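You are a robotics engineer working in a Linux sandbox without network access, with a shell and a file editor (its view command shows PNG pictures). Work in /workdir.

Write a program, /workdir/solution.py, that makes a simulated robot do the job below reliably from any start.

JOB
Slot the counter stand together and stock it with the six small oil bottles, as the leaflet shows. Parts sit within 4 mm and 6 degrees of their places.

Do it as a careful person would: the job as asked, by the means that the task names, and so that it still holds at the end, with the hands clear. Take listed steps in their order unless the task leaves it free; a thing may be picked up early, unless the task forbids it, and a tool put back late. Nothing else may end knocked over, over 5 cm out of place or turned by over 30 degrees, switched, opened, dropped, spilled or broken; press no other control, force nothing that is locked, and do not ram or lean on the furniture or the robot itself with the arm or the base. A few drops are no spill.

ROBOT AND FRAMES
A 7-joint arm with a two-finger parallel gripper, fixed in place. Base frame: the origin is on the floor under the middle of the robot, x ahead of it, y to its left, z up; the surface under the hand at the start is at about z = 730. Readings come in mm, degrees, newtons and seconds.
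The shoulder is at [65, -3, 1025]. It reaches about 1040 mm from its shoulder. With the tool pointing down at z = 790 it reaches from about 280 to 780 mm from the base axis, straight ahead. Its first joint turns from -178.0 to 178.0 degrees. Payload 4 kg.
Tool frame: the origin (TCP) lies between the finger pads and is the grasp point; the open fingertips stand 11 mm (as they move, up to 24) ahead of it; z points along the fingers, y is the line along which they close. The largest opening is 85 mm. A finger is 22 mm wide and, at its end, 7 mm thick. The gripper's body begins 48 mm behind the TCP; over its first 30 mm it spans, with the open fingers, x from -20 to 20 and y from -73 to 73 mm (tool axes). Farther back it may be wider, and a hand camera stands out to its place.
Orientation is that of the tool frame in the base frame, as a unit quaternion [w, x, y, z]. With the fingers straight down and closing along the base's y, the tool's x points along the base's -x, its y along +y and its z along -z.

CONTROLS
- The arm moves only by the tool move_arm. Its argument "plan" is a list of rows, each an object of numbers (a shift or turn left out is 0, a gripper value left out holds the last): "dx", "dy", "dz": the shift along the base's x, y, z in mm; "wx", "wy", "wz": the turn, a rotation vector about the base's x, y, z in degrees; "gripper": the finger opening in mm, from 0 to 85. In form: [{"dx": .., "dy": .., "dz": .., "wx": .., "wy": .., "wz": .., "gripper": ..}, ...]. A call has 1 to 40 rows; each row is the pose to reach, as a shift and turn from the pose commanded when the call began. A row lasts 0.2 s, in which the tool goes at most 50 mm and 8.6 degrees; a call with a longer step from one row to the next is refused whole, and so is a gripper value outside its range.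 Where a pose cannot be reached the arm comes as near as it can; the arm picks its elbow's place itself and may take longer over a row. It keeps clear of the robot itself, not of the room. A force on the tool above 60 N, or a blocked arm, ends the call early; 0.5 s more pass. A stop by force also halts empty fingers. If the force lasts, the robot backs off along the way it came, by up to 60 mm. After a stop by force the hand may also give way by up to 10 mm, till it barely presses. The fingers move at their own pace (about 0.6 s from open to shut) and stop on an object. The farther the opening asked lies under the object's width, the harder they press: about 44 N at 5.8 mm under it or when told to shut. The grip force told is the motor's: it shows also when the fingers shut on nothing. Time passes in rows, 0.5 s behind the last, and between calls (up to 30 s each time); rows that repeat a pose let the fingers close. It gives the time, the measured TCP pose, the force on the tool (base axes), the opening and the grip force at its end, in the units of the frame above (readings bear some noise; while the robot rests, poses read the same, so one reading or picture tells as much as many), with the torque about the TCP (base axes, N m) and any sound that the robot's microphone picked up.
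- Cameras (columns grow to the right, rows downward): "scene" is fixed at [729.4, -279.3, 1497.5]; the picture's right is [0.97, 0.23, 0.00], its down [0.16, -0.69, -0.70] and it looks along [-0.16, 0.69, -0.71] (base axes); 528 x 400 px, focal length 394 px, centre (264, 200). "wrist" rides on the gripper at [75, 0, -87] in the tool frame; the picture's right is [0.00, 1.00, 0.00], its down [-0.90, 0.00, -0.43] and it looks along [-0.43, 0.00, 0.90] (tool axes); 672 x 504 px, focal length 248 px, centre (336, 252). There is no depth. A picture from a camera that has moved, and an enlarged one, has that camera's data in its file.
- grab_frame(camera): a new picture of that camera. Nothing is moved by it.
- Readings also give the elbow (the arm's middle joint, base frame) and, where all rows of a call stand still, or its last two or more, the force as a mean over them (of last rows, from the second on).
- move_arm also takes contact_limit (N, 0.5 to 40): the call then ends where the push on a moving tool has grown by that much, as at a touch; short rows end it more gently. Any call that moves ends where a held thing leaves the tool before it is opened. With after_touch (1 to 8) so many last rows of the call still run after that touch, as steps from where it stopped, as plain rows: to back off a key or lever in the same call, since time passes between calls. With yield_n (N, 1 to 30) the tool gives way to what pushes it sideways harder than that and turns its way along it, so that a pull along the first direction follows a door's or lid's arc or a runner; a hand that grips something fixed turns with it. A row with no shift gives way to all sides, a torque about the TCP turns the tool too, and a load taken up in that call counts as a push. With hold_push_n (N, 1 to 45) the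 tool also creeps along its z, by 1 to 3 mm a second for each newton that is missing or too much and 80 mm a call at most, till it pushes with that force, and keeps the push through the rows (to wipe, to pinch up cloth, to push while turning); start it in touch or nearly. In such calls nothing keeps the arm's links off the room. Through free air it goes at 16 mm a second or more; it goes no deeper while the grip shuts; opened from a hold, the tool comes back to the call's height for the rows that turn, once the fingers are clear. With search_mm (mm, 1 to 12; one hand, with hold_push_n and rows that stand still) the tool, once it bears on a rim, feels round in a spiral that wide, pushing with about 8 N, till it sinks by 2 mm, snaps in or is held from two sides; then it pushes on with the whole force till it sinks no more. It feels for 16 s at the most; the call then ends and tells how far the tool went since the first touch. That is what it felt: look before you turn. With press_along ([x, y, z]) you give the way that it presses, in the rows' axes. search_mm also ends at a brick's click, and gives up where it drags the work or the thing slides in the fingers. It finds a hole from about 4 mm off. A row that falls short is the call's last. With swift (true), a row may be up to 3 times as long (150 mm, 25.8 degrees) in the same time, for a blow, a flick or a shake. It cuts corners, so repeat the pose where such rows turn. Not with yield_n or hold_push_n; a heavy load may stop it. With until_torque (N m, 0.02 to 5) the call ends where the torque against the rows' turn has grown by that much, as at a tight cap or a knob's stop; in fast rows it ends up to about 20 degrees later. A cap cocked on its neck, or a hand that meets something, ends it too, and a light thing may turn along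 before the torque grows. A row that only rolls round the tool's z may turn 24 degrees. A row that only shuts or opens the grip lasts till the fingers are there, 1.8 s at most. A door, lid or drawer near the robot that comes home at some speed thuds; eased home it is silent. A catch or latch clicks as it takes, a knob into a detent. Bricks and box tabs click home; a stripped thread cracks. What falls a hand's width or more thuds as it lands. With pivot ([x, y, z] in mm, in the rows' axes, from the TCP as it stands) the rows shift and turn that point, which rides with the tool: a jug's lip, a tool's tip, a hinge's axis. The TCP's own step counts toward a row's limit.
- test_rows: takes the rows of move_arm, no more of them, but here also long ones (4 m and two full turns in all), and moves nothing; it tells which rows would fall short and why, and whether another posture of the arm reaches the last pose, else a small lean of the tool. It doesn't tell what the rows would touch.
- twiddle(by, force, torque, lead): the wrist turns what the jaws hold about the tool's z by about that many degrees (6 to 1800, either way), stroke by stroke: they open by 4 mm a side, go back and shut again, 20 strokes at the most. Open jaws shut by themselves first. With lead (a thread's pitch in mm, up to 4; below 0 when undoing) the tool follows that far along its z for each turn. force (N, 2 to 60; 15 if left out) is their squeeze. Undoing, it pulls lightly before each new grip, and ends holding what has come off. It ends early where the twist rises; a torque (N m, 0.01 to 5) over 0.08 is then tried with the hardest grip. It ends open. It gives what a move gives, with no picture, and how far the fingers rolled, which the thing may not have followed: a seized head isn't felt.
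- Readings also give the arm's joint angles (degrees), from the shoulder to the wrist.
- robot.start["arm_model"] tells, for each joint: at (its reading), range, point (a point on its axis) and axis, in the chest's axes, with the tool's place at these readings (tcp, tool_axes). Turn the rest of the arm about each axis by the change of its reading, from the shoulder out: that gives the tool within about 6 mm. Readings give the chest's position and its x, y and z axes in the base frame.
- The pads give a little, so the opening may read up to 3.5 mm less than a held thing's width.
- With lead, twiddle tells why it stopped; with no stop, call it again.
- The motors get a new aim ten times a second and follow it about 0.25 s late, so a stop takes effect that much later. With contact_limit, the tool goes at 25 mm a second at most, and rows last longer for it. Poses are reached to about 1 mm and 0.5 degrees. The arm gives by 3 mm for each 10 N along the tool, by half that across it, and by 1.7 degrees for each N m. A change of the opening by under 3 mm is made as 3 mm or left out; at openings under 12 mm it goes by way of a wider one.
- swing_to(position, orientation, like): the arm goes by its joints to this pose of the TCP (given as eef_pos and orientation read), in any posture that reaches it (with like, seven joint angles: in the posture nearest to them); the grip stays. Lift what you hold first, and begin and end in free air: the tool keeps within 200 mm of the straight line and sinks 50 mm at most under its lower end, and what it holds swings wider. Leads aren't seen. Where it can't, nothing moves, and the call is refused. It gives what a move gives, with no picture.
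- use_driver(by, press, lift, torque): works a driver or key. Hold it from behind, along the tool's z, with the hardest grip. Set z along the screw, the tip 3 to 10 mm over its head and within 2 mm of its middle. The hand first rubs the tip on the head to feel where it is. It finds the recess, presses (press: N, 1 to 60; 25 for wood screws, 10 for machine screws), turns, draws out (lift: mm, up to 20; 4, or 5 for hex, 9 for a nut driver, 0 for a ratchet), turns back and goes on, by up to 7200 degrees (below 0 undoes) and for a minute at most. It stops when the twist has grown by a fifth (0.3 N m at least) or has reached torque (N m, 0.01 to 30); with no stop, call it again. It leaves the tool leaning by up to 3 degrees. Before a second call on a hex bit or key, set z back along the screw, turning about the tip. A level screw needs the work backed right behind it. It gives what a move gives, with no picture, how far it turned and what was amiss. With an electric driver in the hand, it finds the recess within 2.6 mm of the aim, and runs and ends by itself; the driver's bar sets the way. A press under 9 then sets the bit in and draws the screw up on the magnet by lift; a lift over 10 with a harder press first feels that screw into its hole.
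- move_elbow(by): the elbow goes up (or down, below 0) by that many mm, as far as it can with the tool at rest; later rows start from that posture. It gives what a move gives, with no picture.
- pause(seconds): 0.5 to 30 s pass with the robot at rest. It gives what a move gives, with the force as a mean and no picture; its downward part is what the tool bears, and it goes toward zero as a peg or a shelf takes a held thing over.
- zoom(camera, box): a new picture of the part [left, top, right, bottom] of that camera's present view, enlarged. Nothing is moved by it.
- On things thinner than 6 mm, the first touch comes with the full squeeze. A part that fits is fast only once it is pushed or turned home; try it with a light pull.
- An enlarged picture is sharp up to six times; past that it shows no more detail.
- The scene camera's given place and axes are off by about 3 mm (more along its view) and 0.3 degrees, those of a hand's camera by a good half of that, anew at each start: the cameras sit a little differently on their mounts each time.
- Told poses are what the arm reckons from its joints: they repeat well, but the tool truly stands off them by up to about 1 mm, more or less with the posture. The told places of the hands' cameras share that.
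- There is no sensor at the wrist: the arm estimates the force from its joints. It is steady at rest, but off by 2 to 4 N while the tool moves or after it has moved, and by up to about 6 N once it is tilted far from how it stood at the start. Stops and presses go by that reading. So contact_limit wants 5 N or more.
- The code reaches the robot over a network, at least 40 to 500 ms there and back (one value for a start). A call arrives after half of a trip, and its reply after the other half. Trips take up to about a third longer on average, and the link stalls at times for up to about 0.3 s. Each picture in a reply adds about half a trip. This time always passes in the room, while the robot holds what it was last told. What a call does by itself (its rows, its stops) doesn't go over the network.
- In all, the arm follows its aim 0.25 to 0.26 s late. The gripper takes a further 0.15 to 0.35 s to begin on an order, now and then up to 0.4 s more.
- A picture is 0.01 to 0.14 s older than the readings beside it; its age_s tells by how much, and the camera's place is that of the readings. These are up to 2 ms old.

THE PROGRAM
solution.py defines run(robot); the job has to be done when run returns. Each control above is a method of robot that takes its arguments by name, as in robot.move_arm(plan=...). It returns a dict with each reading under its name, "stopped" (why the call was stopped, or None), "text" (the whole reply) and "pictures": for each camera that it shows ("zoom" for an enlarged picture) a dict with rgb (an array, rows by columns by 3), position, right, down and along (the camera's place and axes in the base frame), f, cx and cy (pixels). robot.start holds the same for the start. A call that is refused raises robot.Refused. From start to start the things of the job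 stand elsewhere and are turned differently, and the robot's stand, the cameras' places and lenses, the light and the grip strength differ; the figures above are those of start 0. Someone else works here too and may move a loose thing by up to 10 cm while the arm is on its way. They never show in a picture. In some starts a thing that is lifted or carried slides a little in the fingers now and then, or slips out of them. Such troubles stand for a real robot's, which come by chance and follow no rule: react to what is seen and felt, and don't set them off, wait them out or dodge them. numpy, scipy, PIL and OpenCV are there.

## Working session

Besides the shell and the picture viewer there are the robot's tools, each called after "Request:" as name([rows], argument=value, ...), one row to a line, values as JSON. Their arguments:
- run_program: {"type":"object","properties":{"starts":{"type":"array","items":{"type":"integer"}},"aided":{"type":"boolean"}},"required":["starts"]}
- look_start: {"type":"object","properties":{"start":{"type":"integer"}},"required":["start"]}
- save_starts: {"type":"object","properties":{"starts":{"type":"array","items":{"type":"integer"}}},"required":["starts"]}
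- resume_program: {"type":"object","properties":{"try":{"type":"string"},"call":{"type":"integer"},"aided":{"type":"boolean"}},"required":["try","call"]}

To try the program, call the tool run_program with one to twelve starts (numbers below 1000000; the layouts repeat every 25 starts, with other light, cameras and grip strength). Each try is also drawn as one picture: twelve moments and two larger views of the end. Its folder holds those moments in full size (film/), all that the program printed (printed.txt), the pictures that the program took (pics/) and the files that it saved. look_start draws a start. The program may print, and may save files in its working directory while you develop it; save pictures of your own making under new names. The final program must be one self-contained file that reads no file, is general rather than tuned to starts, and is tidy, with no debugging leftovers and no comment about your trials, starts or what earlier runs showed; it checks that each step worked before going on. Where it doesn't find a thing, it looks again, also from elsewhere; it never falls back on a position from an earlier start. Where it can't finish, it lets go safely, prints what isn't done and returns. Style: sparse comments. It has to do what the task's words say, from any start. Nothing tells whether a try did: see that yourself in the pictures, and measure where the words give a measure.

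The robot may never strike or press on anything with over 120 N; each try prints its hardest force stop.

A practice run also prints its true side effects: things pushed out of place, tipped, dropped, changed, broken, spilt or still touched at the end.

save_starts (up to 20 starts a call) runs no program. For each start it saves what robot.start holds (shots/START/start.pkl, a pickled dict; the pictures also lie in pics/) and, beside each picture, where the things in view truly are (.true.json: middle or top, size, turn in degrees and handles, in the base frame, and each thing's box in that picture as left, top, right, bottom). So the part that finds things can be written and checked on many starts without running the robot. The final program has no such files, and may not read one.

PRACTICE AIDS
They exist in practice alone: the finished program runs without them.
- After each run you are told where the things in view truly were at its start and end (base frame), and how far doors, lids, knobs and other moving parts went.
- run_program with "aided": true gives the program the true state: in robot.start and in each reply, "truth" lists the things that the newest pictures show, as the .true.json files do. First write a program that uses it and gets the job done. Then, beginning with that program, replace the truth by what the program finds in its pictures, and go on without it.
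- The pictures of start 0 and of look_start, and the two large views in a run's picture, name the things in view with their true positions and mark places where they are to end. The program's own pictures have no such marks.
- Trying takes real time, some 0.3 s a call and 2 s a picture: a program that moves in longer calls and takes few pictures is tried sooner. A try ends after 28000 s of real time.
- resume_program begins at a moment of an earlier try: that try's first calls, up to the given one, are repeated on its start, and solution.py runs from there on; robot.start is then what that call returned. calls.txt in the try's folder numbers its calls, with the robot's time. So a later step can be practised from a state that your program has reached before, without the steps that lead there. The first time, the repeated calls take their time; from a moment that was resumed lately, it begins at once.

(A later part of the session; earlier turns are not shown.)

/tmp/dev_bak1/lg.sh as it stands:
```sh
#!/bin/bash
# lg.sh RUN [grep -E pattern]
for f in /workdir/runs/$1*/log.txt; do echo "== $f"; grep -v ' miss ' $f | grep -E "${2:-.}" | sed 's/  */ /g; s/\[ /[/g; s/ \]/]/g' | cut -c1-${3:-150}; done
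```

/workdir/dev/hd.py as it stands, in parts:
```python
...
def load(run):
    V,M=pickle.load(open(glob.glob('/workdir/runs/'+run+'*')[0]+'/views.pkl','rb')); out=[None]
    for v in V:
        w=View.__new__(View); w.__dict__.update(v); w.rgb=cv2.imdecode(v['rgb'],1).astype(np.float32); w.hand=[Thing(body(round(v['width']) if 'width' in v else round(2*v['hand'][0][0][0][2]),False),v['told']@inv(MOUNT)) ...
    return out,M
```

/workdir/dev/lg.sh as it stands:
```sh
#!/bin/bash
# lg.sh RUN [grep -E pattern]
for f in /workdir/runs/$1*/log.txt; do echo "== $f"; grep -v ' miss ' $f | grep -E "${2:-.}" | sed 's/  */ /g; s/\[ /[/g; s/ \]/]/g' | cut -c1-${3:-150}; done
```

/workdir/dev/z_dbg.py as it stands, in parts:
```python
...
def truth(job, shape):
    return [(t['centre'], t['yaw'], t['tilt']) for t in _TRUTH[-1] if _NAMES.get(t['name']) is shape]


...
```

```bash
cd /workdir && dev/lg.sh 016_start1 'TROUBLE|pull|pick|pushed|pressed|plumbed|stock|foot|SOUND|stand' 170
```

```text
== /workdir/runs/016_start1/log.txt
[2|9] found foot 1.54 [503.65 386.53] 143 err [-3.2 -3. 0.] tilt 0 
[12|40] foot [-0.44 -0.08 0. 0. 0. -0.] 0.97
[12|40] stock 0 missing
[12|40] pick side panel [2. 0. 81.56] lean 26
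[18|56] stand [0.24 -0.52 0. 0. 0. -0.03] 0.99
[18|58] pushed 0 0 25 [-0.03 0.1 9.43 -0.33 -0.25 -0.21] [-1.6 -0.8 -2.9] [0.26, -0.23, 0.25]
[21|63] stand [-0.21 0.16 0. 0. 0. 0.] 0.98
[21|65] pushed 1.2 0.7 25 [0.51 -0.81 9.69 0.25 0.36 0.36] [-1.6 -0.3 -3.3] [0.12, 0.0, 0.12]
[24|70] stand [0.05 0.12 0. 0. 0. -0.02] 0.99
[24|72] pushed -1.2 -0.7 37.5 [4.56 -0.3 -9.78 -0.14 -1.72 -0.38] [-4. -6.5 24.6] [0.2, -0.22, 0.29]
[24|72] TROUBLE the side panel does not go in ('side panel', array([433.51, 448.05, 728.22]))
[29|95] foot [-1.59 -2.49 0. 0. 0. 0.54] 0.98
[29|95] stock 0 missing
[29|95] pick side panel [2. 0. 81.56] lean 26
[35|111] stand [0.28 -0.56 0. 0. 0. -0.08] 1.0
[35|113] pushed 0 0 25 [-0.39 -0.45 -0.65 0.01 -0.24 0.01] [-2.1 -2.7 0.8] [0.52, -0.26, 0.23]
[36|118] foot [0.14 -0.01 0. 0. 0. 0.16] 1.0
[36|118] pick side panel [2. 0. 81.56] lean 26
[42|134] stand [-0.19 -0.42 0. 0. 0. 0.02] 0.97
[42|136] pushed 0 0 25 [-0.71 -0.47 5.66 -0.19 -0.49 0.04] [-0.2 -1.4 -1.7] [0.28, -0.32, 0.28]
[42|138] pushed 1.2 0 25 [1.49 -1.12 6.1 0.06 0.32 0.1] [-1.7 -0.3 -2.2] [0.14, -0.07, 0.17]
[42|140] pushed -1.2 0 37.5 [5.48 0.37 -7.75 -0.38 -1.05 0.16] [-7. -4.6 26.4] [0.17, -0.05, 0.07]
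[42|140] TROUBLE the side panel does not go in ('side panel', array([582.81, 333.92, 730.25]))
[47|163] foot [-2.91 -2.62 0. 0. 0. -0.72] 0.93
[47|163] stock 0 missing
[47|163] pick side panel [2. 0. 81.56] lean 26
[53|179] stand [0.31 -0.5 0. 0. 0. -0.03] 0.97
[53|181] pushed 0 0 25 [0.17 0.06 -0.43 0.07 -0.47 -0.26] [-2.3 -0.5 -0.7] [0.18, -0.4, 0.1]
[54|186] foot [0.04 -0.08 0. 0. 0. -0.13] 1.0
[54|186] pick cross brace [-4. 0. 37.22] lean 16
[60|202] stand [0.11 0.29 0. 0. 0. 0.02] 0.94
[60|204] pushed 0 0 20 [-0.13 -0.03 21.92 0.04 -0.36 0.14] [-1.8 -0.3 0.5] [-0.17, -0.41, 0.22]
[60|206] pushed 1.2 0 20 [4.9 0.32 12.17 0.22 0.3 -0.16] [-2.3 -0.4 -0.6] [0.12, -0.11, 0.19]
[60|208] pushed -1.2 0 20 [-1.13 0.76 2.22 -0.05 -0.39 0.02] [-1.3 -1. -0.4] [0.1, -0.22, 0.37]
[60|209] pushed -1.1 0.8 26.0 [-1.23 0.31 1.91 0.03 -0.24 -0.08] [-1.6 -1.3 -0.5] [0.11, -0.25, 0.28]
[61|214] foot [-4.51 0.05 0. 0. 0. 0.21] 0.96
[61|219] plumbed 14.38410069794405 [-0.04 0.22 0.58] [0.3 0.1 -2.1]
[62|224] foot [-0.04 -0. 0. 0. 0. 0.03] 0.93
[62|229] plumbed 3.8729140652641405 [-0.02 0.64 0.31] [1.1 0.1 -1.3]
[63|234] foot [-0.06 -0.13 0. 0. 0. -0.04] 0.98
[63|234] pick shelf [0. 0. 23.23] lean 6
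[69|251] stand [1.55 -0.76 0. 0. 0. -0.51] 0.62
[69|253] pushed 0 0 14 [-0.48 -0.53 0.13 -0.09 0.13 0.14] [0.1 1.1 -0.5] [0.06, 0.01, 0.22]
[70|258] foot [-1.41 1.05 0. 0. 0. 0.5] 0.97
[70|263] plumbed 13.596110254932398 [-0.66 0.39 0.02] [0.3 -0.2 -1.3]
[71|268] foot [0.01 -0.22 0. 0. 0. 0.01] 0.97
[71|273] plumbed 8.364388046360588 [-0.35 0.36 -0.] [2.2 -0.2 -2.2]
[72|278] foot [0.05 0.24 0. 0. 0. -0.02] 0.99
[72|283] plumbed 7.792249009997931 [-0.18 0.63 -0.35] [0.9 -1. -2.]
[73|288] foot [-0.21 -0.24 0. 0. 0. 0.01] 0.99
[73|293] plumbed 7.728046492395123 [-0.18 0.85 -0.37] [-0.8 1.1 -1.5]
[73|295] pick shelf [0. 0. 23.23] lean 6
[79|312] stand [-0.11 -0.02 0. 0. 0. 0.22] 0.93
[79|314] pushed 0 0 14 [1.65 0.17 -5.91 0.04 0.33 -0.27] [-1.8 -3.1 7.7] [-0.31, 0.11, 0.28]
[79|314] TROUBLE the shelf does not go in ('shelf', array([522.5 , 415.97, 800.09]))
[84|338] foot [-0.01 -0.01 0. 0. 0. -0.13] 0.93
[84|338] stock 0 missing
[84|338] pick shelf [0. 0. 23.23] lean 6
[90|355] stand [3.23 0.01 0. 0. 0. 0.12] 0.58
[90|357] pushed 0 0 14 [0.41 0.09 2.89 -0.19 -0.52 -0.18] [-1.6 -0.1 0.] [0.09, -0.29, 0.3]
[90|358] pushed 0.4 0.1 18.2 [-0.39 0.07 -0.01 -0.03 0.38 0.3] [-2.5 -0.8 0.5] [-0.06, -0.32, 0.0]
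[91|363] foot [-2.94 0.34 0. 0. 0. -0.09] 0.98
[91|368] plumbed 13.593635345432986 [-0.46 1.18 0.6] [1.8 -0.9 -3.]
[92|373] foot [0.09 -0.22 0. 0. 0. -0.] 0.98
[92|378] plumbed 12.782155612837471 [-0.1 1.04 0.3] [1.8 0. -2.2]
[93|383] foot [-0.14 0. 0. 0. 0. -0.07] 0.98
[93|388] plumbed 12.506386581742746 [-0.34 0.77 0.31] [1.5 0.1 -1.7]
[94|393] foot [-0.03 -0.24 0. 0. 0. 0.05] 0.97
[94|398] plumbed 12.549049355267712 [-0.22 0.53 0.17] [1.2 -0.3 -1.]
[94|400] pick green rail [-4. 0. 41.22] lean 16
[100|416] stand [0.2 0.44 0. 0. 0. 0.07] 0.92
[100|418] pushed 0 0 18 [0.43 0.25 0.39 0.19 -0.04 -0.07] [-0.3 0.3 -0.1] [0.03, -0.1, 0.16]
[101|423] foot [0.18 -0.18 0. 0. 0. -0.09] 0.96
[101|428] plumbed 13.505684594836495 [0.37 -0.14 0.03] [1.1 -0.8 -0.4]
[102|433] foot [-0.36 0.02 0. 0. 0. 0.01] 0.97
[102|438] plumbed 13.323654117027786 [-0.35 0.1 0.22] [1.9 -0.2 -1.2]
[103|443] foot [0.1 -0.18 0. 0. 0. 0.] 0.99
[103|448] plumbed 13.454637094769566 [0.07 0.6 -0.26] [1.1 0.9 -1.1]
[104|453] foot [-0.15 0.22 0. 0. 0. 0.03] 0.99
[104|458] plumbed 13.201227315421193 [-0.01 0.79 0.24] [-0.5 -1.9 -2.]
[104|460] pick yellow rail [-4. 0. 32.22] lean 16
[110|476] stand [0.38 -0.14 0. 0. 0. 0.05] 0.93
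[110|478] pushed 0 0 18 [0.48 -0.94 13.92 -0.24 -0.16 -0.04] [-0.2 0. 0.4] [0.19, -0.29, 0.0]
[110|480] pushed 1.2 0 18 [-1.77 0.45 12.52 0.12 -0.17 -0.03] [-2.6 0.2 -0.6] [0.4, -0.14, 0.21]
[110|482] pushed -1.2 0 18 [0.69 0.41 0.68 0.27 0.49 -0.08] [-2.8 -1.8 0.2] [0.26, -0.44, 0.11]
[111|487] foot [-0.07 0.51 0. 0. 0. -0.06] 0.95
[111|492] plumbed 13.308743078324227 [-0.03 0.94 -0.28] [0. -2.2 1.1]
[112|497] foot [0.18 -0.68 0. 0. 0. 0.07] 0.87
[112|502] plumbed 10.908549468429314 [0.29 0.33 0.12] [1.2 0.6 -1.8]
[113|507] foot [-0.49 0.13 0. 0. 0. 0.01] 0.93
[113|512] plumbed 9.536619510742383 [-0.21 0.47 -0.06] [1.9 -2.5 -1.6]
[114|517] foot [0.05 -0.1 0. 0. 0. -0.04] 0.91
[114|522] plumbed 11.079276665857606 [0.17 0.73 -0.35] [0.9 -1. -1.2]
[114|524] pick green bottle [-6.76 0. 126.31] lean 25
[118|538] stand [0.2 0.16 0. 0. 0. -0.03] 0.89
[118|540] pushed 0 0 6 [0.61 -0.17 -0.31 -0.06 -0.1 0.06] [-0.6 -0.3 -1.8] [0.18, -0.03, 0.27]
[119|545] foot [0.08 -0.34 0. 0. 0. 0.03] 0.95
[119|545] pick green bottle [-4.14 0. 125.94] lean 15
[123|559] stand [0.01 0.2 0. 0. 0. -0.01] 0.85
[123|561] pushed 0 0 6 [-0.12 -0.19 1.34 -0.09 0.36 -0.03] [-1.3 0.1 -0.2] [0.03, -0.21, 0.29]
[124|566] foot [-0.08 0.28 0. 0. 0. -0.02] 0.97
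[124|566] pick green bottle [-4.14 0. 125.94] lean 15
[128|580] stand [-0.18 -0.09 0. 0. 0. -0.04] 0.85
[128|582] pushed 0 0 6 [0.69 -0.26 0.13 -0.05 0.07 0.2] [-0.6 0.1 -1.9] [0.1, -0.33, 0.4]
[129|587] foot [0.14 -0.06 0. 0. 0. 0.08] 0.96
[129|587] pick yellow bottle [-4.14 0. 125.94] lean 15
[133|601] stand [0.19 0.13 0. 0. 0. -0.03] 0.84
[133|603] pushed 0 0 6 [0.48 -0.34 0.69 -0.01 -0.17 0.05] [-2. -0.8 -0.8] [-0.05, -0.33, 0.25]
[134|608] foot [-0.42 -0.24 0. 0. 0. 0.02] 0.98
[134|608] pick yellow bottle [-6.76 0. 126.31] lean 25
[138|622] stand [0.32 0.14 0. 0. 0. 0.] 0.82
[138|624] pushed 0 0 6 [0. -0.3 -0.49 0.02 0.08 -0.09] [-0.8 -0.2 -1.4] [0.22, -0.2, 0.22]
[139|629] foot [-0.17 -0.28 0. 0. 0. 0.] 0.97
[139|629] pick yellow bottle [-4.14 0. 125.94] lean 15
[143|643] stand [0. 0.1 0. 0. 0. 0.02] 0.8
[143|645] pushed 0 0 6 [0.5 0.14 0.39 -0.11 -0.17 0.16] [-0.3 0.3 -0.3] [-0.03, -0.05, 0.35]
[144|650] foot [-0.14 0.21 0. 0. 0. 0.] 0.99
[144|650] pick sign board [-4. 0. 56.22] lean 16
[150|666] stand [0.22 0.49 0. 0. 0. -0.11] 0.7
[150|668] pushed 0 0 18 [-0.35 0.29 -0.04 0.47 0.04 -0.17] [0. -1.4 -0.8] [0.26, 0.06, 0.33]
[151|673] foot [3.36 -2.01 0. 0. 0. -0.48] 0.02
[151|673] foot [-18.29 -10.07 0. 0. 0. -3.19] 0.29
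[151|673] TROUBLE the stand is not where it was None
[156|691] foot [2.77 4.02 0. 0. 0. -0.07] 0.01
[156|691] foot [0.84 -10.11 0. 0. 0. 3.03] 0.13
[156|691] foot [7.55 -2.01 0. 0. 0. -2.13] 0.04
[156|691] foot [-7.16 9.92 0. 0. 0. 1.74] 0.09
[156|691] foot [2.33 6.66 0. 0. 0. 1.42] 0.18
[156|691] foot [-8.85 -4.59 0. 0. 0. 0.52] 0.12
[156|691] foot [-8.4 -4.41 0. 0. 0. -1.12] 0.1
```

View /workdir/runs/016_start2/film.png

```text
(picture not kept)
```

```bash
cd /workdir && dev/lg.sh 016_start2 'TROUBLE|pull|pick|pushed|pressed|plumbed|stock|SOUND|in hand [^w]' 150 | head -80; dev/lg.sh 016_start7 'TROUBLE|pull|pick|pushed|pressed|plumbed|stock|SOUND|stand|in hand [^w]' 150 | head -90
```

```text
== /workdir/runs/016_start2/log.txt
[16|51] stock 0 missing
[16|51] pick side panel [2. 0. 81.56] lean 26
[21|66] in hand [0.09 -0.04 -0.56 0.06 0.16 -0.04] 1.0
[22|69] pushed 0 0 25 [-0.21 0.25 -0.72 -0.23 -0.31 -0.24] [0.1 -2.7 0.3] [0.1, 0.1, 0.09]
[23|74] pick side panel [2. 0. 81.56] lean 26
[28|89] in hand [0.06 -0.12 -0.09 0.14 0.44 -0.03] 1.0
[29|92] pushed 0 0 25 [0.46 0.1 0.06 0.09 -0.41 0.25] [-0.5 -2.2 -2.1] [0.2, 0.04, 0.13]
[30|97] pick cross brace [-4. 0. 37.22] lean 16
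[35|112] in hand [0. -0.23 -0.05 0. -0. -0.29] 0.94
[36|115] pushed 0 0 20 [3.26 -0.15 20.57 0.15 0.05 -0.06] [-1.5 1.9 -2.1] [-0.16, 0.03, 0.02]
[36|117] pushed 1.2 0 20 [2.5 0.74 1.11 0.16 -0.47 -0.11] [-0.2 -1.6 3.] [0.13, 0.03, 0.03]
[37|127] plumbed 9.138079447317295 [0.07 -0.02 0.44] [3.8 -1.6 -0.9]
[38|137] plumbed 3.18860922795443 [0.17 0.45 -0.14] [0.7 -1.6 0.]
[39|147] plumbed 3.429529090704648 [-0.42 0.15 -0.04] [1.4 -1.2 -1.7]
[40|157] plumbed 3.182877515619012 [-0.08 0.61 0.5] [1.5 -2.1 -0.6]
[40|159] pick shelf [0. 0. 23.23] lean 6
[45|174] in hand [0.02 0.03 0.03 0.03 0.36 -0.09] 0.99
[46|177] pushed 0 0 14 [0.14 0.08 0.49 -0.04 0.2 -0.15] [0.5 -2. 0.4] [0.29, 0.07, -0.1]
[47|187] plumbed 8.088273154887531 [-0.13 0.48 -0.23] [2.4 -2.5 1.2]
[48|197] plumbed 5.837810239041417 [-0.18 1.03 0.4] [0.9 -2.6 -0.5]
[49|207] plumbed 5.804077972552477 [0.02 0.73 0.13] [1.6 -1.1 0.6]
[50|217] plumbed 5.705575915616677 [-0.37 0.18 0.29] [2.4 -0.8 0.2]
[50|219] pick shelf [0. 0. 23.23] lean 6
[55|235] in hand [1.31 -0.14 -0.26 0.04 0.54 -0.1] 0.98
[56|238] pushed 0 0 14 [0.14 -0.04 0.07 -0.1 0.29 0.21] [0.9 -1.3 1.6] [-0.16, 0.27, -0.12]
[57|248] plumbed 6.305612466805442 [-0.08 0.19 -0.41] [1.8 -2.5 0.3]
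[58|258] plumbed 6.418458970489368 [-0.42 0.81 -0.23] [2.3 -4.5 -1.]
[59|268] plumbed 6.332740183288394 [-0.23 0.47 0.16] [1.4 -3.3 -0.2]
[60|278] plumbed 6.730077562807395 [-0.14 0.07 0.39] [2.2 -3.2 -0.4]
[60|280] pick green rail [-4. 0. 41.22] lean 16
[65|295] in hand [-0. 0.73 -0.29 -0. -0. -0.11] 1.0
[66|298] pushed 0 0 18 [-0.56 0.01 -0.37 0.07 -0.35 -0.22] [-1.2 -2.3 2.6] [0.07, 0.06, -0.07]
[67|308] plumbed 4.112005683487581 [-0.54 1.53 0.76] [2.2 -2.3 0.5]
[68|318] plumbed 4.719135625814317 [-0.14 0.81 0.14] [2.8 -1.7 -0.4]
[69|328] plumbed 4.361971436579083 [-0.22 1.05 0.56] [4.5 -3.4 -1.]
[70|338] plumbed 4.987938391913417 [0. 1.03 -0.08] [1.4 -3.1 -0.4]
[70|340] pick yellow rail [-4. 0. 32.22] lean 16
[75|355] in hand [-0. 0.56 0.19 -0. 0. -0.22] 0.97
[76|358] pushed 0 0 18 [0.3 0.87 0.15 0.17 -0.63 -0.02] [3.8 -0.6 1.4] [0.04, 0.48, -0.11]
[77|368] plumbed 6.1619093468284944 [-0.78 1.35 0.42] [4.1 -3. -1.1]
[78|378] plumbed 3.214738171058613 [-0.34 0.91 0.37] [2.9 -1.3 -0.1]
[79|388] plumbed 3.8139298974316063 [-0.2 0.83 -0.3] [4.3 -2.6 0.5]
[80|398] plumbed 3.1040498746182834 [-0.52 0.85 0.25] [2.8 -2.1 -0.2]
[80|400] pick green bottle [-6.76 0. 126.31] lean 25
[83|413] in hand [0.07 0.06 0.43 -0.05 -0.48 -0.] 1.0
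[84|416] pushed 0 0 6 [0.43 0.16 0.98 0.22 -0.06 -0.21] [2.8 -1. -0.5] [0.09, 0.32, 0.23]
[85|421] pick green bottle [-4.14 0. 125.94] lean 15
[88|434] in hand [-0.06 0.09 -0.39 -0.4 0.76 0.] 0.88
[89|437] pushed 0 0 6 [0.3 -0.27 -0.67 -0.23 0.06 0.33] [0. 0.4 0.3] [-0.13, 0.05, 0.04]
[90|442] pick green bottle [-4.14 0. 125.94] lean 15
[93|455] in hand [0.08 0.61 0.2 -0.16 0.37 -0.] 0.98
[94|458] pushed 0 0 6 [-0.18 -0.97 0.28 -0.19 0.16 -0.29] [1.8 -0.7 1.9] [-0.17, 0.22, 0.11]
[95|463] pick yellow bottle [-4.14 0. 125.94] lean 15
[98|476] in hand [-0.01 0.7 -0.22 -0.29 0.2 0.] 0.94
[99|479] pushed 0 0 6 [1.18 0.12 -0.44 0.14 -0.29 0.3] [2. 0.3 -1.6] [-0.13, 0.32, 0.02]
[100|484] pick yellow bottle [-4.14 0. 125.94] lean 15
[103|497] in hand [0.13 0.4 -13.56 0.1 -0.07 0.] 1.0
[104|500] pushed 0 0 6 [-0.88 0.53 -1. 0.15 0.1 -0.25] [1.8 1.1 -0.2] [-0.37, 0.28, 0.0]
[105|505] pick yellow bottle [-4.14 0. 125.94] lean 15
[108|518] in hand [0.05 -0.59 -0.09 0.24 0.27 0.] 1.0
[109|521] pushed 0 0 6 [0.83 0.07 -0.28 -0.13 -0.09 0.01] [2.1 -0.2 1.8] [-0.15, 0.34, 0.17]
[110|526] pick sign board [-4. 0. 56.22] lean 16
[115|541] in hand [-0. -0.24 0.03 0. 0. 0.4] 0.96
[116|544] pushed 0 0 18 [0.49 -0.25 -0.61 0.25 -0.35 0.18] [0.5 -1.3 1.1] [0.0, 0.07, -0.01]
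[117|549] TROUBLE the stand is not where it was None
== /workdir/runs/016_start7/log.txt
[16|52] stock 0 missing
[16|52] pick side panel [2. 0. 81.56] lean 26
[21|67] in hand [-0.09 0.37 -0.1 -0.16 0.38 -0.16] 1.0
[22|68] stand [0.44 -0.2 0. 0. 0. 0.13] 0.99
[22|70] pushed 0 0 25 [0.05 0.95 -0.38 0.08 -0.34 0.02] [-3.7 1.5 2.3] [-0.59, -0.1, -0.3]
[23|75] pick side panel [2. 0. 81.56] lean 26
[28|90] in hand [0.12 -0.16 -0.41 0.16 0.3 -0.05] 0.99
[29|91] stand [-0.31 0.02 0. 0. 0. -0.07] 0.89
[29|93] pushed 0 0 25 [1.58 -1.06 9.81 -0.53 -0.05 0.32] [-1.3 1.3 -1.1] [-0.43, -0.07, -0.15]
[31|97] in hand [-0.1 -0.12 0.82 0.07 0.95 0.03] 1.0
[32|98] stand [0.31 -0.3 0. 0. 0. -0.] 0.83
[32|100] pushed 1.2 0.7 25 [1.29 -1.04 11.42 -0.02 -0.37 -0.09] [-0.2 0.8 1.] [-0.44, 0.16, -0.18]
[34|104] in hand [0.04 0.01 0.1 -0.1 0.8 -0.07] 0.99
[35|105] stand [-0.32 0.06 0. 0. 0. -0.03] 0.9
[35|107] pushed -1.2 -0.7 37.5 [5.46 0.1 -5.96 -0.16 -1.5 -0.17] [-7.2 -1.1 32.9] [-0.17, 0.05, -0.15]
[35|107] TROUBLE the side panel does not go in ('side panel', array([628.98, 241.15, 732.04]))
[44|142] stock 0 missing
[44|142] pick side panel [2. 0. 81.56] lean 26
[49|157] in hand [-1.56 -0.31 -11.07 -0.01 0.57 -0.19] 0.94
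[50|158] stand [-0.26 -0.12 0. 0. 0. -0.14] 0.88
[50|160] pushed 0 0 25 [0.49 0.55 2.22 -0.05 -0.21 0.01] [-1.7 1.2 2.1] [-0.31, 0.03, -0.1]
[50|161] pushed -0.5 0.5 32.5 [0.42 0.27 1.41 0.09 -0.39 0.15] [-2.5 1.4 1.1] [-0.45, -0.16, -0.23]
[51|166] pick cross brace [-4. 0. 37.22] lean 16
[56|181] in hand [0. -0.06 -0.36 0. -0. 0.12] 0.97
[57|182] stand [-0.18 0.39 0. 0. 0. 0.11] 0.88
[57|184] pushed 0 0 20 [2.31 0.23 9.26 0.31 -0.12 -0.07] [1.1 0.9 4.] [-0.36, -0.01, 0.07]
[57|186] pushed 1.2 0 20 [-1.63 -0.02 9.44 -0.2 0.18 0.01] [-0.9 -1.8 0.5] [0.0, 0.04, -0.05]
[57|188] pushed -1.2 0 20 [-1.74 -0.1 9.15 -0. 0.01 0.03] [-1.8 0.4 0.4] [-0.11, -0.14, -0.04]
[57|191] TROUBLE no way to press on the cross brace None
[66|221] stock 0 missing
[66|221] pick shelf [0. 0. 23.23] lean 6
[71|237] in hand [0.35 0.41 0.34 -0.03 0.48 -0.18] 0.96
[72|238] stand [-1.2 2.03 0. 0. 0. -2.8] 0.38
[72|238] TROUBLE the stand is not where it was ('shelf', array([517.22, 268.53, 813.85]))
[81|274] stock 0 missing
[81|274] pick shelf [0. 0. 23.23] lean 6
[82|278] TROUBLE the shelf is not where it was None
[91|308] stock 0 missing
[91|308] pick shelf [0. 0. 23.23] lean 6
[96|325] in hand [0.02 -0.41 -4.16 -0.04 0.3 0.05] 0.95
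[97|326] stand [2.6 -0.04 0. 0. 0. -0.09] 0.52
[97|328] pushed 0 0 14 [-0.62 0.23 0.29 -0.09 0.14 -0.17] [-0.7 1.8 2.7] [-0.22, 0.01, 0.04]
[98|338] plumbed 14.028347086769955 [-0.16 0.51 -0.02] [2.3 -1.1 1.3]
[99|343] pick shelf [0. 0. 23.23] lean 6
[104|358] in hand [0.08 0.06 0.2 -0.23 0.68 -0.08] 0.95
[105|359] stand [0.03 0.6 0. 0. 0. -0.02] 0.85
[105|361] pushed 0 0 14 [-0. -0.59 -0.01 -0.06 -0.06 -0.25] [0. 0.3 2.2] [-0.11, 0.18, 0.03]
[106|366] pick green rail [-4. 0. 41.22] lean 16
[111|381] in hand [-0. 0.46 -0.24 0. -0. -0.02] 0.96
[112|382] stand [-0.21 0.73 0. 0. 0. -0.01] 0.89
[112|384] pushed 0 0 18 [0.18 -0.41 -0.38 0.1 -0.11 0.25] [-0.4 1.5 3.2] [-0.36, 0.01, -0.09]
[113|389] pick yellow rail [-4. 0. 41.22] lean 16
[118|404] in hand [-0. 0.54 -0.51 0. -0. -0.35] 0.94
[119|405] stand [-1.35 0.93 0. 0. 0. 0.01] 0.87
[119|407] pushed 0 0 18 [0.55 -0.08 -0.94 -0.14 -0.13 -0.26] [1. 0.5 2.5] [-0.26, 0.23, 0.01]
[120|412] pick green bottle [-4.14 0. 125.94] lean 15
[123|425] in hand [0.02 0.16 -0.14 0.01 0.55 -0.] 0.95
[124|426] stand [-0.51 0.54 0. 0. 0. -0.02] 0.86
[124|428] pushed 0 0 6 [0.89 -0.04 0.26 -0.12 -0.11 0.15] [0.9 0.5 2.8] [-0.18, 0.2, -0.02]
[125|433] pick green bottle [-4.14 0. 125.94] lean 15
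[128|446] in hand [-0. -0.28 -0.18 -0.23 0.52 -0.] 1.0
[129|447] stand [-0.42 0.32 0. 0. 0. 0.] 0.88
[129|449] pushed 0 0 6 [-0.13 -0.02 0.4 0.02 0.25 -0.04] [0.1 0.5 2.] [-0.18, -0.02, -0.11]
[130|454] pick green bottle [-4.14 0. 125.94] lean 15
[133|467] in hand [-0.06 -0.27 -0.16 0.05 0.51 0.] 0.95
[134|468] stand [-0.53 0.63 0. 0. 0. 0.05] 0.88
[134|470] pushed 0 0 6 [0.05 0.1 0.16 -0.06 -0.21 -0.01] [1.8 2.3 1.2] [-0.39, 0.28, -0.17]
[135|475] pick yellow bottle [-4.14 0. 125.94] lean 15
[138|488] in hand [-0.05 -0.04 -0.16 0.08 0.37 0.] 1.0
[139|489] stand [-0.61 0.82 0. 0. 0. -0.04] 0.77
[139|491] pushed 0 0 6 [-0.01 0.72 3.39 0.26 0.24 -0.13] [0.2 0.8 0.2] [-0.25, -0.01, -0.09]
[140|494] in hand [-0.01 -0.01 -0.14 -0.03 0.36 0.] 1.0
[141|495] stand [-0.11 0.08 0. 0. 0. 0.01] 0.71
[141|497] pushed 1.2 0.7 6 [0.6 -1.78 2.37 -0.24 -0.36 0.35] [-0.3 0.5 1.5] [-0.31, -0.07, 0.04]
[142|502] pick yellow bottle [-4.14 0. 125.94] lean 15
[145|515] in hand [-0.08 -0.4 -0.03 0.2 0.43 -0.] 0.96
[146|516] stand [-0.5 0.83 0. 0. 0. -0.02] 0.83
[146|518] pushed 0 0 6 [-0.19 -0.44 0.42 0.08 0.26 0.08] [1.7 1.1 2.] [-0.34, 0.25, 0.15]
[147|523] pick yellow bottle [-4.14 0. 125.94] lean 15
[150|536] in hand [0.03 0.63 -2.3 -0.08 0.37 -0.] 1.0
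[151|537] stand [-0.45 0.71 0. 0. 0. 0.08] 0.77
[151|539] pushed 0 0 6 [0.99 0.42 -0.76 0.08 -0.26 -0.01] [-0.2 1.9 1.4] [-0.42, 0.04, -0.16]
[152|544] pick sign board [-4. 0. 56.22] lean 16
[157|559] in hand [0. -0.16 -0.35 -0. 0. -0.14] 0.91
[158|560] stand [-0.75 0.69 0. 0. 0. 0.05] 0.68
[158|562] pushed 0 0 18 [0.86 -0.41 -0.57 0.34 -0.06 -0.33] [1.4 0.5 4.2] [-0.09, -0.01, -0.17]
[159|567] TROUBLE the stand is not where it was None
```

```bash
cd /workdir && tail -12 runs/016_start0/log.txt | cut -c1-260; dev/lg.sh 016_start0 'TROUBLE|pull|pick|pushed|pressed|plumbed|stock|SOUND|stand|in hand [^w]' 150
```

```text
[54|193]       miss [-0.68  0.25 -1.08] [ 0.09 -0.03 -0.05] F [-0.4 -1.  -0.6] [-0.05, -0.16, 0.0] j [170.6, -60.1, 137.8, 66.9, 38.2, 50.7, 3.1] 
[55|195]   sight [-0.31 -0.11  0.    0.    0.    0.17] 0.99 err [-1.1  0.7  0. ] tilt 0
[55|196]       miss [-0.22  0.67 -0.66] [ 0.2   0.01 -0.2 ] F [-0.8  0.3 -0.3] [-0.12, -0.08, -0.04] j [170.7, -60.6, 138.0, 67.0, 38.6, 50.1, 2.9] 
[55|197]       miss [-0.12 -0.03 -0.26] [ 0.17  0.12 -0.19] F [-1.2  0.4 -0.8] [-0.09, -0.34, 0.12] j [170.9, -63.0, 139.0, 68.1, 40.3, 46.9, 1.8] 
[57|200]   sight [ 0.5  -0.04  0.    0.    0.   -0.01] 0.98 err [-1.6  0.7  0. ] tilt 0
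[57|201]       fingers 0 6.0 
[57|201]   width 6.0 [-0.6  0.  -0.9] 42.2
[57|202]       miss [-0.02 -0.63  0.04] [0.25 0.01 0.28] F [-1.1 -0.4 -1.4] [0.04, -0.32, -0.07] j [170.3, -61.4, 137.3, 67.2, 39.7, 49.7, 2.9] 
[57|202]   bearers [ 0.42 -0.15  0.01] [-0.1  -0.29  0.29]
[57|203]       miss [105.46 -88.75  40.7 ] [ 0.03 -0.2  42.79] F [ 0.7  0.  -1.5] [-0.22, -0.05, 0.04] j [175.3, -65.0, 91.2, 75.8, 81.5, 92.3, -81.4] 
[57|203] TROUBLE the arm was stopped: it fell short ('green rail', array([622.99, 263.95, 902.71]))
[57|204]       miss [ 0.1 -2.5 -7.9] [ 0.63  0.17 -0.26] F [-0.5 -0.5 -1.3] [0.0, -0.21, -0.01] j [175.2, -59.4, 96.7, 73.8, 74.5, 88.7, -78.7] 
== /workdir/runs/016_start0/log.txt
[16|51] stock 0 missing
[16|51] pull 94.0 [-83.15 -38.85 0.]
[18|61] pick side panel [2. 0. 81.56] lean 26
[23|76] in hand [-0.34 0.2 0.37 -0.08 0.1 0.03] 1.0
[24|77] stand [0.39 0.11 0. 0. 0. 0.04] 0.98
[24|79] pushed 0 0 25 [0.56 0.07 0.13 -0.03 -0.33 -0.29] [-0.5 -0.2 1.1] [-0.11, 0.12, 0.06]
[25|84] pick side panel [2. 0. 81.56] lean 26
[30|99] in hand [-0.31 0.18 -0.29 0.09 0.46 0.13] 0.98
[31|100] stand [-0.1 -0.57 0. 0. 0. 0.05] 0.92
[31|102] pushed 0 0 25 [0.36 0.34 -0.14 0.1 -0.36 0.01] [-2.2 -1.9 0.6] [0.27, -0.27, -0.08]
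[32|107] pick cross brace [-4. 0. 37.22] lean 16
[37|122] in hand [0. 0.01 -0.21 -0. 0. -0.09] 0.93
[38|123] stand [0.07 0.01 0. 0. 0. 0.05] 0.93
[38|125] pushed 0 0 20 [2.19 -0.93 27.14 -0.82 0.01 0.02] [-0.2 2.9 1.4] [0.03, -0.14, 0.16]
[38|127] pushed 1.2 0 20 [-2.81 0.6 17.65 0.63 -0.03 0.02] [-1. -0.6 0.8] [0.05, 0.25, 0.06]
[38|129] pushed -1.2 0 20 [0.56 0.27 0.91 0.27 0.43 -0.03] [-0.7 -1.4 1.4] [0.07, 0.08, 0.09]
[39|139] plumbed -4.695436662817016 [-0.16 0.11 0.93] [-0.2 0.4 -0.8]
[40|144] pick shelf [0. 0. 23.23] lean 6
[45|160] in hand [0.11 -0.19 -1.91 -0.11 0.33 -0.07] 0.95
[46|161] stand [0.02 0.05 0. 0. 0. 0.11] 0.81
[46|163] pushed 0 0 14 [0.01 0.35 0.49 -0.1 0.07 -0.07] [-0.5 -0.2 0.1] [0.08, 0.0, 0.05]
[47|168] pick shelf [0. 0. 23.23] lean 6
[52|183] in hand [0.17 -0.41 0.31 -0.09 0.24 0.16] 0.96
[53|184] stand [0.09 0.28 0. 0. 0. 0.07] 0.88
[53|186] pushed 0 0 14 [-0.04 0.21 0.47 -0.13 0.03 0.06] [-0.3 -0.6 0.9] [0.09, -0.01, 0.07]
[54|191] pick green rail [-4. 0. 41.22] lean 16
[57|203] TROUBLE the arm was stopped: it fell short ('green rail', array([622.99, 263.95, 902.71]))
```

View /workdir/runs/016_start0/film.png

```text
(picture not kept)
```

```bash
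cd /workdir && for s in 0 1 2 7; do echo == $s; grep -E 'pick|miss|swing' runs/016_start$s/log.txt | awk '/pick/{print last; print $0} /miss/{last=$0}' | sed -E 's/^(\[[0-9|]*\]).* j \[/\1 j [/' | paste - - | sed -E 's/\[[ 0-9.-]*\] lean/lean/' | cut -c1-130; done
```

```text
== 0
[17|59] j [66.2, -6.2, 21.8, 130.6, 22.0, 18.5, -26.1] 	[18|61] pick side panel lean 26
[24|82] j [70.6, -5.9, 29.1, 130.1, 17.3, 18.0, -18.5] 	[25|84] pick side panel lean 26
[31|105] j [80.7, -7.0, 38.5, 130.4, 21.7, 18.6, -22.5] 	[32|107] pick cross brace lean 16
[39|142] j [40.3, -4.6, 0.8, 129.8, 7.4, 16.9, -9.3] 	[40|144] pick shelf lean 6
[46|166] j [78.6, -7.0, 36.2, 130.7, 22.4, 18.3, -23.5] 	[47|168] pick shelf lean 6
[53|189] j [88.7, -8.5, 44.5, 131.1, 31.1, 19.1, -32.5] 	[54|191] pick green rail lean 16
== 1
[12|40] stock 0 missing	[12|40] pick side panel lean 26
[29|95] stock 0 missing	[29|95] pick side panel lean 26
[35|116] j [2.2, 1.0, -21.8, 124.3, -41.0, 26.8, 62.0] 	[36|118] pick side panel lean 26
[47|163] stock 0 missing	[47|163] pick side panel lean 26
[53|184] j [-2.4, 0.4, -27.1, 124.7, -39.8, 26.3, 60.2] 	[54|186] pick cross brace lean 16
[62|232] j [14.4, -0.4, -10.6, 126.0, -42.0, 25.9, 61.6] 	[63|234] pick shelf lean 6
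[73|295] j [37.2, 37.2, -24.9, 72.6, 19.2, 53.6, -10.7] 	[73|295] pick shelf lean 6
[84|338] stock 0 missing	[84|338] pick shelf lean 6
[94|400] j [63.6, 35.8, 23.6, 73.3, -19.5, 54.5, 15.3] 	[94|400] pick green rail lean 16
[104|460] j [75.4, 39.9, 46.9, 74.1, -37.7, 59.7, 27.1] 	[104|460] pick yellow rail lean 16
[114|524] j [63.5, 35.6, 23.1, 73.7, -19.0, 53.9, 15.2] 	[114|524] pick green bottle lean 25
[118|543] j [36.4, -1.1, 11.2, 126.6, -40.9, 25.8, 60.8] 	[119|545] pick green bottle lean 15
[123|564] j [30.5, -1.0, 6.0, 126.7, -43.4, 26.0, 63.6] 	[124|566] pick green bottle lean 15
[128|585] j [36.1, -1.3, 10.8, 126.7, -41.2, 25.6, 60.9] 	[129|587] pick yellow bottle lean 15
[133|606] j [26.1, -0.7, 1.2, 126.3, -42.1, 26.0, 62.1] 	[134|608] pick yellow bottle lean 25
[138|627] j [26.3, -0.8, 1.4, 126.1, -41.4, 26.3, 61.4] 	[139|629] pick yellow bottle lean 15
[143|648] j [31.7, -1.0, 6.3, 126.1, -40.2, 25.9, 59.7] 	[144|650] pick sign board lean 16
== 2
[16|51] stock 0 missing	[16|51] pick side panel lean 26
[22|72] j [67.5, -11.0, 25.8, 133.6, 23.1, 20.2, -24.2] 	[23|74] pick side panel lean 26
[29|95] j [101.0, -17.8, 49.1, 134.4, 51.0, 28.4, -53.4] 	[30|97] pick cross brace lean 16
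[40|159] j [74.1, 38.2, 50.1, 78.9, -33.8, 56.6, 13.5] 	[40|159] pick shelf lean 6
[50|219] j [71.9, 37.0, 45.3, 78.8, -29.8, 55.2, 10.6] 	[50|219] pick shelf lean 6
[60|280] j [69.5, 35.9, 40.8, 78.5, -26.2, 54.4, 8.0] 	[60|280] pick green rail lean 16
[70|340] j [75.1, 38.9, 52.2, 78.8, -35.4, 57.4, 14.2] 	[70|340] pick yellow rail lean 16
[80|400] j [62.5, 33.6, 27.5, 78.2, -15.7, 52.0, 0.8] 	[80|400] pick green bottle lean 25
[84|419] j [68.0, -11.1, 24.7, 134.0, 28.0, 20.4, -30.5] 	[85|421] pick green bottle lean 15
[89|440] j [79.9, -13.0, 34.2, 134.4, 36.6, 22.0, -39.5] 	[90|442] pick green bottle lean 15
[94|461] j [92.1, -15.5, 43.3, 134.5, 44.8, 24.9, -47.1] 	[95|463] pick yellow bottle lean 15
[99|482] j [71.7, -11.7, 27.6, 134.0, 30.1, 21.1, -33.4] 	[100|484] pick yellow bottle lean 15
[104|503] j [62.4, -10.5, 20.3, 133.9, 23.6, 19.4, -26.1] 	[105|505] pick yellow bottle lean 15
[109|524] j [46.1, -9.5, 7.2, 133.4, 11.1, 18.5, -13.1] 	[110|526] pick sign board lean 16
== 7
[16|52] stock 0 missing	[16|52] pick side panel lean 26
[22|73] j [-41.5, 3.7, -53.9, 123.2, -39.2, 28.3, 65.3] 	[23|75] pick side panel lean 26
[44|142] stock 0 missing	[44|142] pick side panel lean 26
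[50|164] j [-8.8, 0.2, -21.1, 125.0, -42.7, 28.7, 66.1] 	[51|166] pick cross brace lean 16
[66|221] stock 0 missing	[66|221] pick shelf lean 6
[81|274] stock 0 missing	[81|274] pick shelf lean 6
[91|308] stock 0 missing	[91|308] pick shelf lean 6
[98|341] j [43.7, -1.9, 31.3, 126.9, -42.6, 28.3, 66.9] 	[99|343] pick shelf lean 6
[105|364] j [40.2, -1.6, 27.6, 127.0, -43.6, 27.8, 67.7] 	[106|366] pick green rail lean 16
[112|387] j [64.3, -3.0, 50.6, 127.2, -39.1, 26.9, 63.1] 	[113|389] pick yellow rail lean 16
[119|410] j [7.9, -0.3, -3.8, 125.7, -44.9, 29.6, 68.8] 	[120|412] pick green bottle lean 15
[124|431] j [14.5, -0.9, 2.6, 126.2, -44.4, 29.0, 67.7] 	[125|433] pick green bottle lean 15
[129|452] j [15.0, -1.0, 2.5, 126.4, -44.2, 28.2, 67.3] 	[130|454] pick green bottle lean 15
[134|473] j [12.1, -0.7, -0.2, 126.0, -44.0, 28.7, 67.3] 	[135|475] pick yellow bottle lean 15
[141|500] j [3.6, -0.5, -8.9, 125.5, -43.3, 28.9, 66.1] 	[142|502] pick yellow bottle lean 15
[146|521] j [-19.2, 0.1, -31.3, 125.6, -44.9, 28.4, 68.2] 	[147|523] pick yellow bottle lean 15
[151|542] j [-66.2, 5.5, -81.3, 124.5, -33.5, 25.3, 58.9] 	[152|544] pick sign board lean 16
```

```bash
cd /workdir && grep -E 'miss|swing|pick' runs/016_start0/log.txt | sed -E 's/^(\[[0-9|]*\]).* j \[/\1 j [/' | cut -c1-100 | awk 'NR>55' | head -60
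```

```text
[38|129] j [31.4, 55.8, 4.0, 64.5, -20.6, 63.8, 107.2] stopped in row 16: the force on the tool chan
[38|131] j [31.2, 52.9, 3.8, 63.3, -19.8, 67.2, 105.9] 
[38|132] j [39.2, -4.6, 0.0, 129.8, 5.9, 16.7, -7.5] 
[39|136] j [29.8, 35.6, 3.0, 71.8, -5.7, 52.8, 11.6] 
[39|137] j [29.7, 37.2, 2.6, 75.5, -5.9, 47.4, 11.9] 
[39|139] j [28.7, 37.5, 2.3, 74.9, -6.3, 47.9, 12.7] 
[39|141] j [28.9, 35.7, 2.4, 71.3, -5.9, 53.3, 12.1] 
[39|142] j [40.3, -4.6, 0.8, 129.8, 7.4, 16.9, -9.3] 
[40|144] pick shelf [ 0.    0.   23.23] lean 6
[40|146] j [49.0, 33.8, 6.6, 113.4, -17.8, 33.4, 97.9] 
[41|149] j [48.8, 34.6, 6.2, 113.3, -18.0, 32.6, 98.1] 
[41|150] j [46.7, 40.3, 3.4, 114.6, -19.3, 25.5, 99.8] 
[43|155] j [48.4, 37.0, 5.7, 114.1, -19.6, 29.5, 99.8] 
[43|156] j [75.2, 42.4, 55.2, 93.4, -34.2, 59.5, -30.6] 
[43|157] j [73.3, 54.3, 60.8, 87.6, -43.9, 65.0, -59.4] 
[46|162] j [72.3, 55.3, 60.1, 85.9, -44.3, 65.3, -59.8] 
[46|163] j [71.2, 58.4, 57.0, 87.4, -46.6, 60.6, -58.8] stopped in row 22: the force on the tool cha
[46|165] j [72.0, 55.3, 58.7, 86.2, -43.7, 64.0, -60.4] 
[46|166] j [78.6, -7.0, 36.2, 130.7, 22.4, 18.3, -23.5] 
[47|168] pick shelf [ 0.    0.   23.23] lean 6
[47|170] j [42.3, 42.2, 35.1, 103.2, -28.2, 40.0, -33.8] 
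[48|173] j [42.1, 42.8, 34.6, 103.3, -28.6, 39.2, -33.6] 
[48|174] j [39.6, 47.2, 30.7, 104.4, -31.7, 33.3, -31.5] 
[50|179] j [40.9, 44.6, 32.6, 104.0, -29.8, 36.4, -32.8] 
[50|180] j [60.1, 52.9, 43.7, 65.2, -28.8, 72.3, -74.6] 
[53|185] j [59.3, 54.5, 43.4, 63.0, -28.9, 72.9, -75.3] 
[53|186] j [59.1, 57.2, 41.7, 65.6, -30.0, 67.8, -74.7] stopped in row 22: the force on the tool cha
[53|188] j [59.0, 54.7, 42.4, 63.5, -28.5, 71.9, -75.6] 
[53|189] j [88.7, -8.5, 44.5, 131.1, 31.1, 19.1, -32.5] 
[54|191] pick green rail [-4.    0.   41.22] lean 16
[54|193] j [170.6, -60.1, 137.8, 66.9, 38.2, 50.7, 3.1] 
[55|196] j [170.7, -60.6, 138.0, 67.0, 38.6, 50.1, 2.9] 
[55|197] j [170.9, -63.0, 139.0, 68.1, 40.3, 46.9, 1.8] 
[57|202] j [170.3, -61.4, 137.3, 67.2, 39.7, 49.7, 2.9] 
[57|203] j [175.3, -65.0, 91.2, 75.8, 81.5, 92.3, -81.4] 
[57|204] j [175.2, -59.4, 96.7, 73.8, 74.5, 88.7, -78.7] 
```

```bash
cd /workdir && cat > dev/tr.py <<'E'
import sys,pickle,numpy as np
run=sys.argv[1]; a=int(sys.argv[2]) if len(sys.argv)>2 else 0; b=int(sys.argv[3]) if len(sys.argv)>3 else 999
T=pickle.load(open(f'/workdir/runs/{run}/truth.pkl','rb'))
if a<0: print(T[20][0]); sys.exit()
foot=None; last=None; state={}
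AB={'side panel':'P','cross brace':'Br','yellow price rail':'YR','green price rail':'GR','sign board':'Sg','bottle shelf':'Sh'}
for i,tt in enumerate(T):
    for t in tt:
        if t['name']=='stand foot': foot=t
    if foot is None: continue
    y=np.radians(foot['yaw']); R=np.array([[np.cos(y),np.sin(y),0],[-np.sin(y),np.cos(y),0],[0,0,1]])
    if R[1,:2]@np.array(foot['centre'][:2])<0: R[:2]*=-1
    out=[]
    for t in tt:
        if t['name'] in AB:
            p=R@(np.array(t['centre'])-foot['centre']); p[2]+=foot['centre'][2]
            if abs(p[0])<125 and abs(p[1])<95: out.append(f"{AB[t['name']]}({p[0]:.1f},{p[1]:.1f},{p[2]:.1f})t{t['tilt']}")
    s=' '.join(out)
    if a<=i+1<=b and s!=last and s: print(i+1,s)
    last=s
E
python dev/tr.py 016_start1 -1; python dev/tr.py 016_start1 17 114
```

```text
{'name': 'stand foot', 'centre': [508.0, 387.0, 740.0], 'size': [250.0, 190.0, 20.0], 'yaw': -37.0, 'tilt': 0, 'foot_top_z': [730.0, 750.0]}
19 P(-94.2,0.4,865.0)t1
22 P(-95.0,-0.2,866.0)t0
33 P(-95.8,0.9,866.0)t0
35 P(-95.8,0.9,865.0)t0
36 P(-95.8,0.9,842.0)t0
40 P(-95.8,0.9,842.0)t0 P(93.8,0.2,865.0)t0
43 P(-95.6,0.6,842.0)t0
51 P(-95.6,0.6,842.0)t0 P(93.6,0.4,866.0)t0
54 P(-94.8,1.2,842.0)t0 P(95.0,0.2,842.0)t0
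58 P(-94.8,1.2,842.0)t0 P(95.0,0.2,842.0)t0 Br(-0.1,40.0,841.0)t0
61 P(-87.8,0.2,842.0)t4 P(102.2,0.6,842.0)t4 Br(2.7,39.6,788.0)t1
62 P(-92.8,0.2,842.0)t1 P(96.4,0.0,842.0)t1 Br(0.5,39.2,793.0)t3
63 P(-95.0,-0.2,842.0)t0 P(96.4,0.0,842.0)t0 Br(-0.9,39.4,795.0)t4
67 P(-92.8,0.2,842.0)t1 P(96.4,0.0,842.0)t1 Br(0.5,39.2,793.0)t3 Sh(-0.9,-47.0,820.0)t0
70 P(-87.8,0.2,842.0)t4 P(101.4,0.0,842.0)t4 Br(1.9,39.0,788.0)t1 Sh(1.7,-38.8,771.0)t0
71 P(-90.6,0.6,842.0)t3 P(97.8,-0.2,842.0)t2 Br(1.3,39.8,791.0)t1 Sh(0.9,-39.4,773.0)t1
72 P(-91.4,-0.0,842.0)t2 P(97.8,-0.2,842.0)t2 Br(0.5,39.2,791.0)t1 Sh(0.9,-39.4,773.0)t2
74 P(-91.4,-0.0,842.0)t2 P(97.8,-0.2,842.0)t1 Br(0.5,39.2,791.0)t2 Sh(0.9,-39.4,774.0)t2
77 P(-91.4,-0.0,842.0)t2 P(97.8,-0.2,842.0)t1 Br(0.5,39.2,791.0)t2 Sh(2.1,30.4,862.0)t0 Sh(0.9,-39.4,774.0)t2
80 P(-88.6,-0.4,842.0)t4 P(100.0,0.2,842.0)t3 Br(1.9,39.0,789.0)t1 Sh(1.7,-38.8,772.0)t0
88 P(-88.6,-0.4,842.0)t4 P(100.0,0.2,842.0)t3 Br(1.9,39.0,789.0)t1 Sh(2.1,30.4,862.0)t0 Sh(1.7,-38.8,772.0)t0
91 P(-87.8,0.2,842.0)t4 P(101.4,0.0,842.0)t4 Br(2.7,39.6,788.0)t1 Sh(4.1,39.4,813.0)t0 Sh(1.7,-38.8,771.0)t0
92 P(-88.6,-0.4,842.0)t4 P(101.4,0.0,842.0)t3 Br(1.9,39.0,788.0)t1 Sh(4.1,39.4,813.0)t0 Sh(1.7,-38.8,771.0)t0
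94 P(-88.6,-0.4,842.0)t4 P(100.6,-0.6,842.0)t3 Br(1.9,39.0,788.0)t1 Sh(4.1,39.4,813.0)t0 Sh(1.7,-38.8,771.0)t0
95 P(-88.6,-0.4,842.0)t4 P(101.4,0.0,842.0)t3 Br(1.9,39.0,788.0)t1 Sh(4.1,39.4,813.0)t0 Sh(1.7,-38.8,771.0)t0
98 P(-88.6,-0.4,842.0)t4 P(101.4,0.0,842.0)t3 Br(1.9,39.0,788.0)t1 GR(5.0,0.0,876.0)t0 Sh(4.1,39.4,813.0)t0 Sh(1.7,-38.8,771.0)t0
101 P(-87.8,0.2,842.0)t4 P(101.4,0.0,842.0)t4 Br(1.9,39.0,788.0)t1 GR(6.4,-0.2,838.0)t0 Sh(4.7,38.6,813.0)t0 Sh(1.7,-38.8,771.0)t0
102 P(-88.6,-0.4,842.0)t4 P(101.4,0.0,842.0)t4 Br(1.9,39.0,788.0)t1 GR(6.4,-0.2,838.0)t0 Sh(4.7,38.6,813.0)t0 Sh(1.7,-38.8,771.0)t0
104 P(-88.6,-0.4,842.0)t4 P(101.4,0.0,842.0)t4 Br(1.9,39.0,788.0)t1 GR(6.4,-0.2,839.0)t0 Sh(4.7,38.6,813.0)t0 Sh(1.7,-38.8,771.0)t0
108 P(-88.6,-0.4,842.0)t4 P(101.4,0.0,842.0)t4 Br(1.9,39.0,788.0)t1 YR(3.2,-79.0,834.0)t0 GR(6.4,-0.2,839.0)t0 Sh(4.7,38.6,813.0)t0 Sh(1.7,-38.8,771.0)t0
111 P(-88.6,-0.4,842.0)t4 P(101.4,0.0,842.0)t4 Br(1.9,39.0,788.0)t1 YR(3.4,-77.6,797.0)t0 GR(6.4,-0.2,839.0)t0 Sh(4.7,38.6,813.0)t0 Sh(1.7,-38.8,771.0)t0
112 P(-90.0,-0.2,842.0)t3 P(100.6,-0.6,842.0)t3 Br(1.9,39.0,789.0)t1 YR(2.6,-78.2,798.0)t1 GR(5.0,0.0,838.0)t0 Sh(3.3,38.8,814.0)t1 Sh(1.7,-38.8,772.0)t1
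113 P(-90.0,-0.2,842.0)t3 P(100.0,0.2,842.0)t3 Br(1.9,39.0,789.0)t1 YR(2.6,-78.2,799.0)t1 GR(4.2,-0.6,839.0)t0 Sh(3.3,38.8,815.0)t1 Sh(0.9,-39.4,772.0)t1
114 P(-89.4,-1.0,842.0)t3 P(100.6,-0.6,842.0)t3 Br(1.9,39.0,789.0)t1 YR(2.6,-78.2,798.0)t1 GR(5.0,0.0,838.0)t0 Sh(3.3,38.8,814.0)t1 Sh(1.7,-38.8,772.0)t1
```

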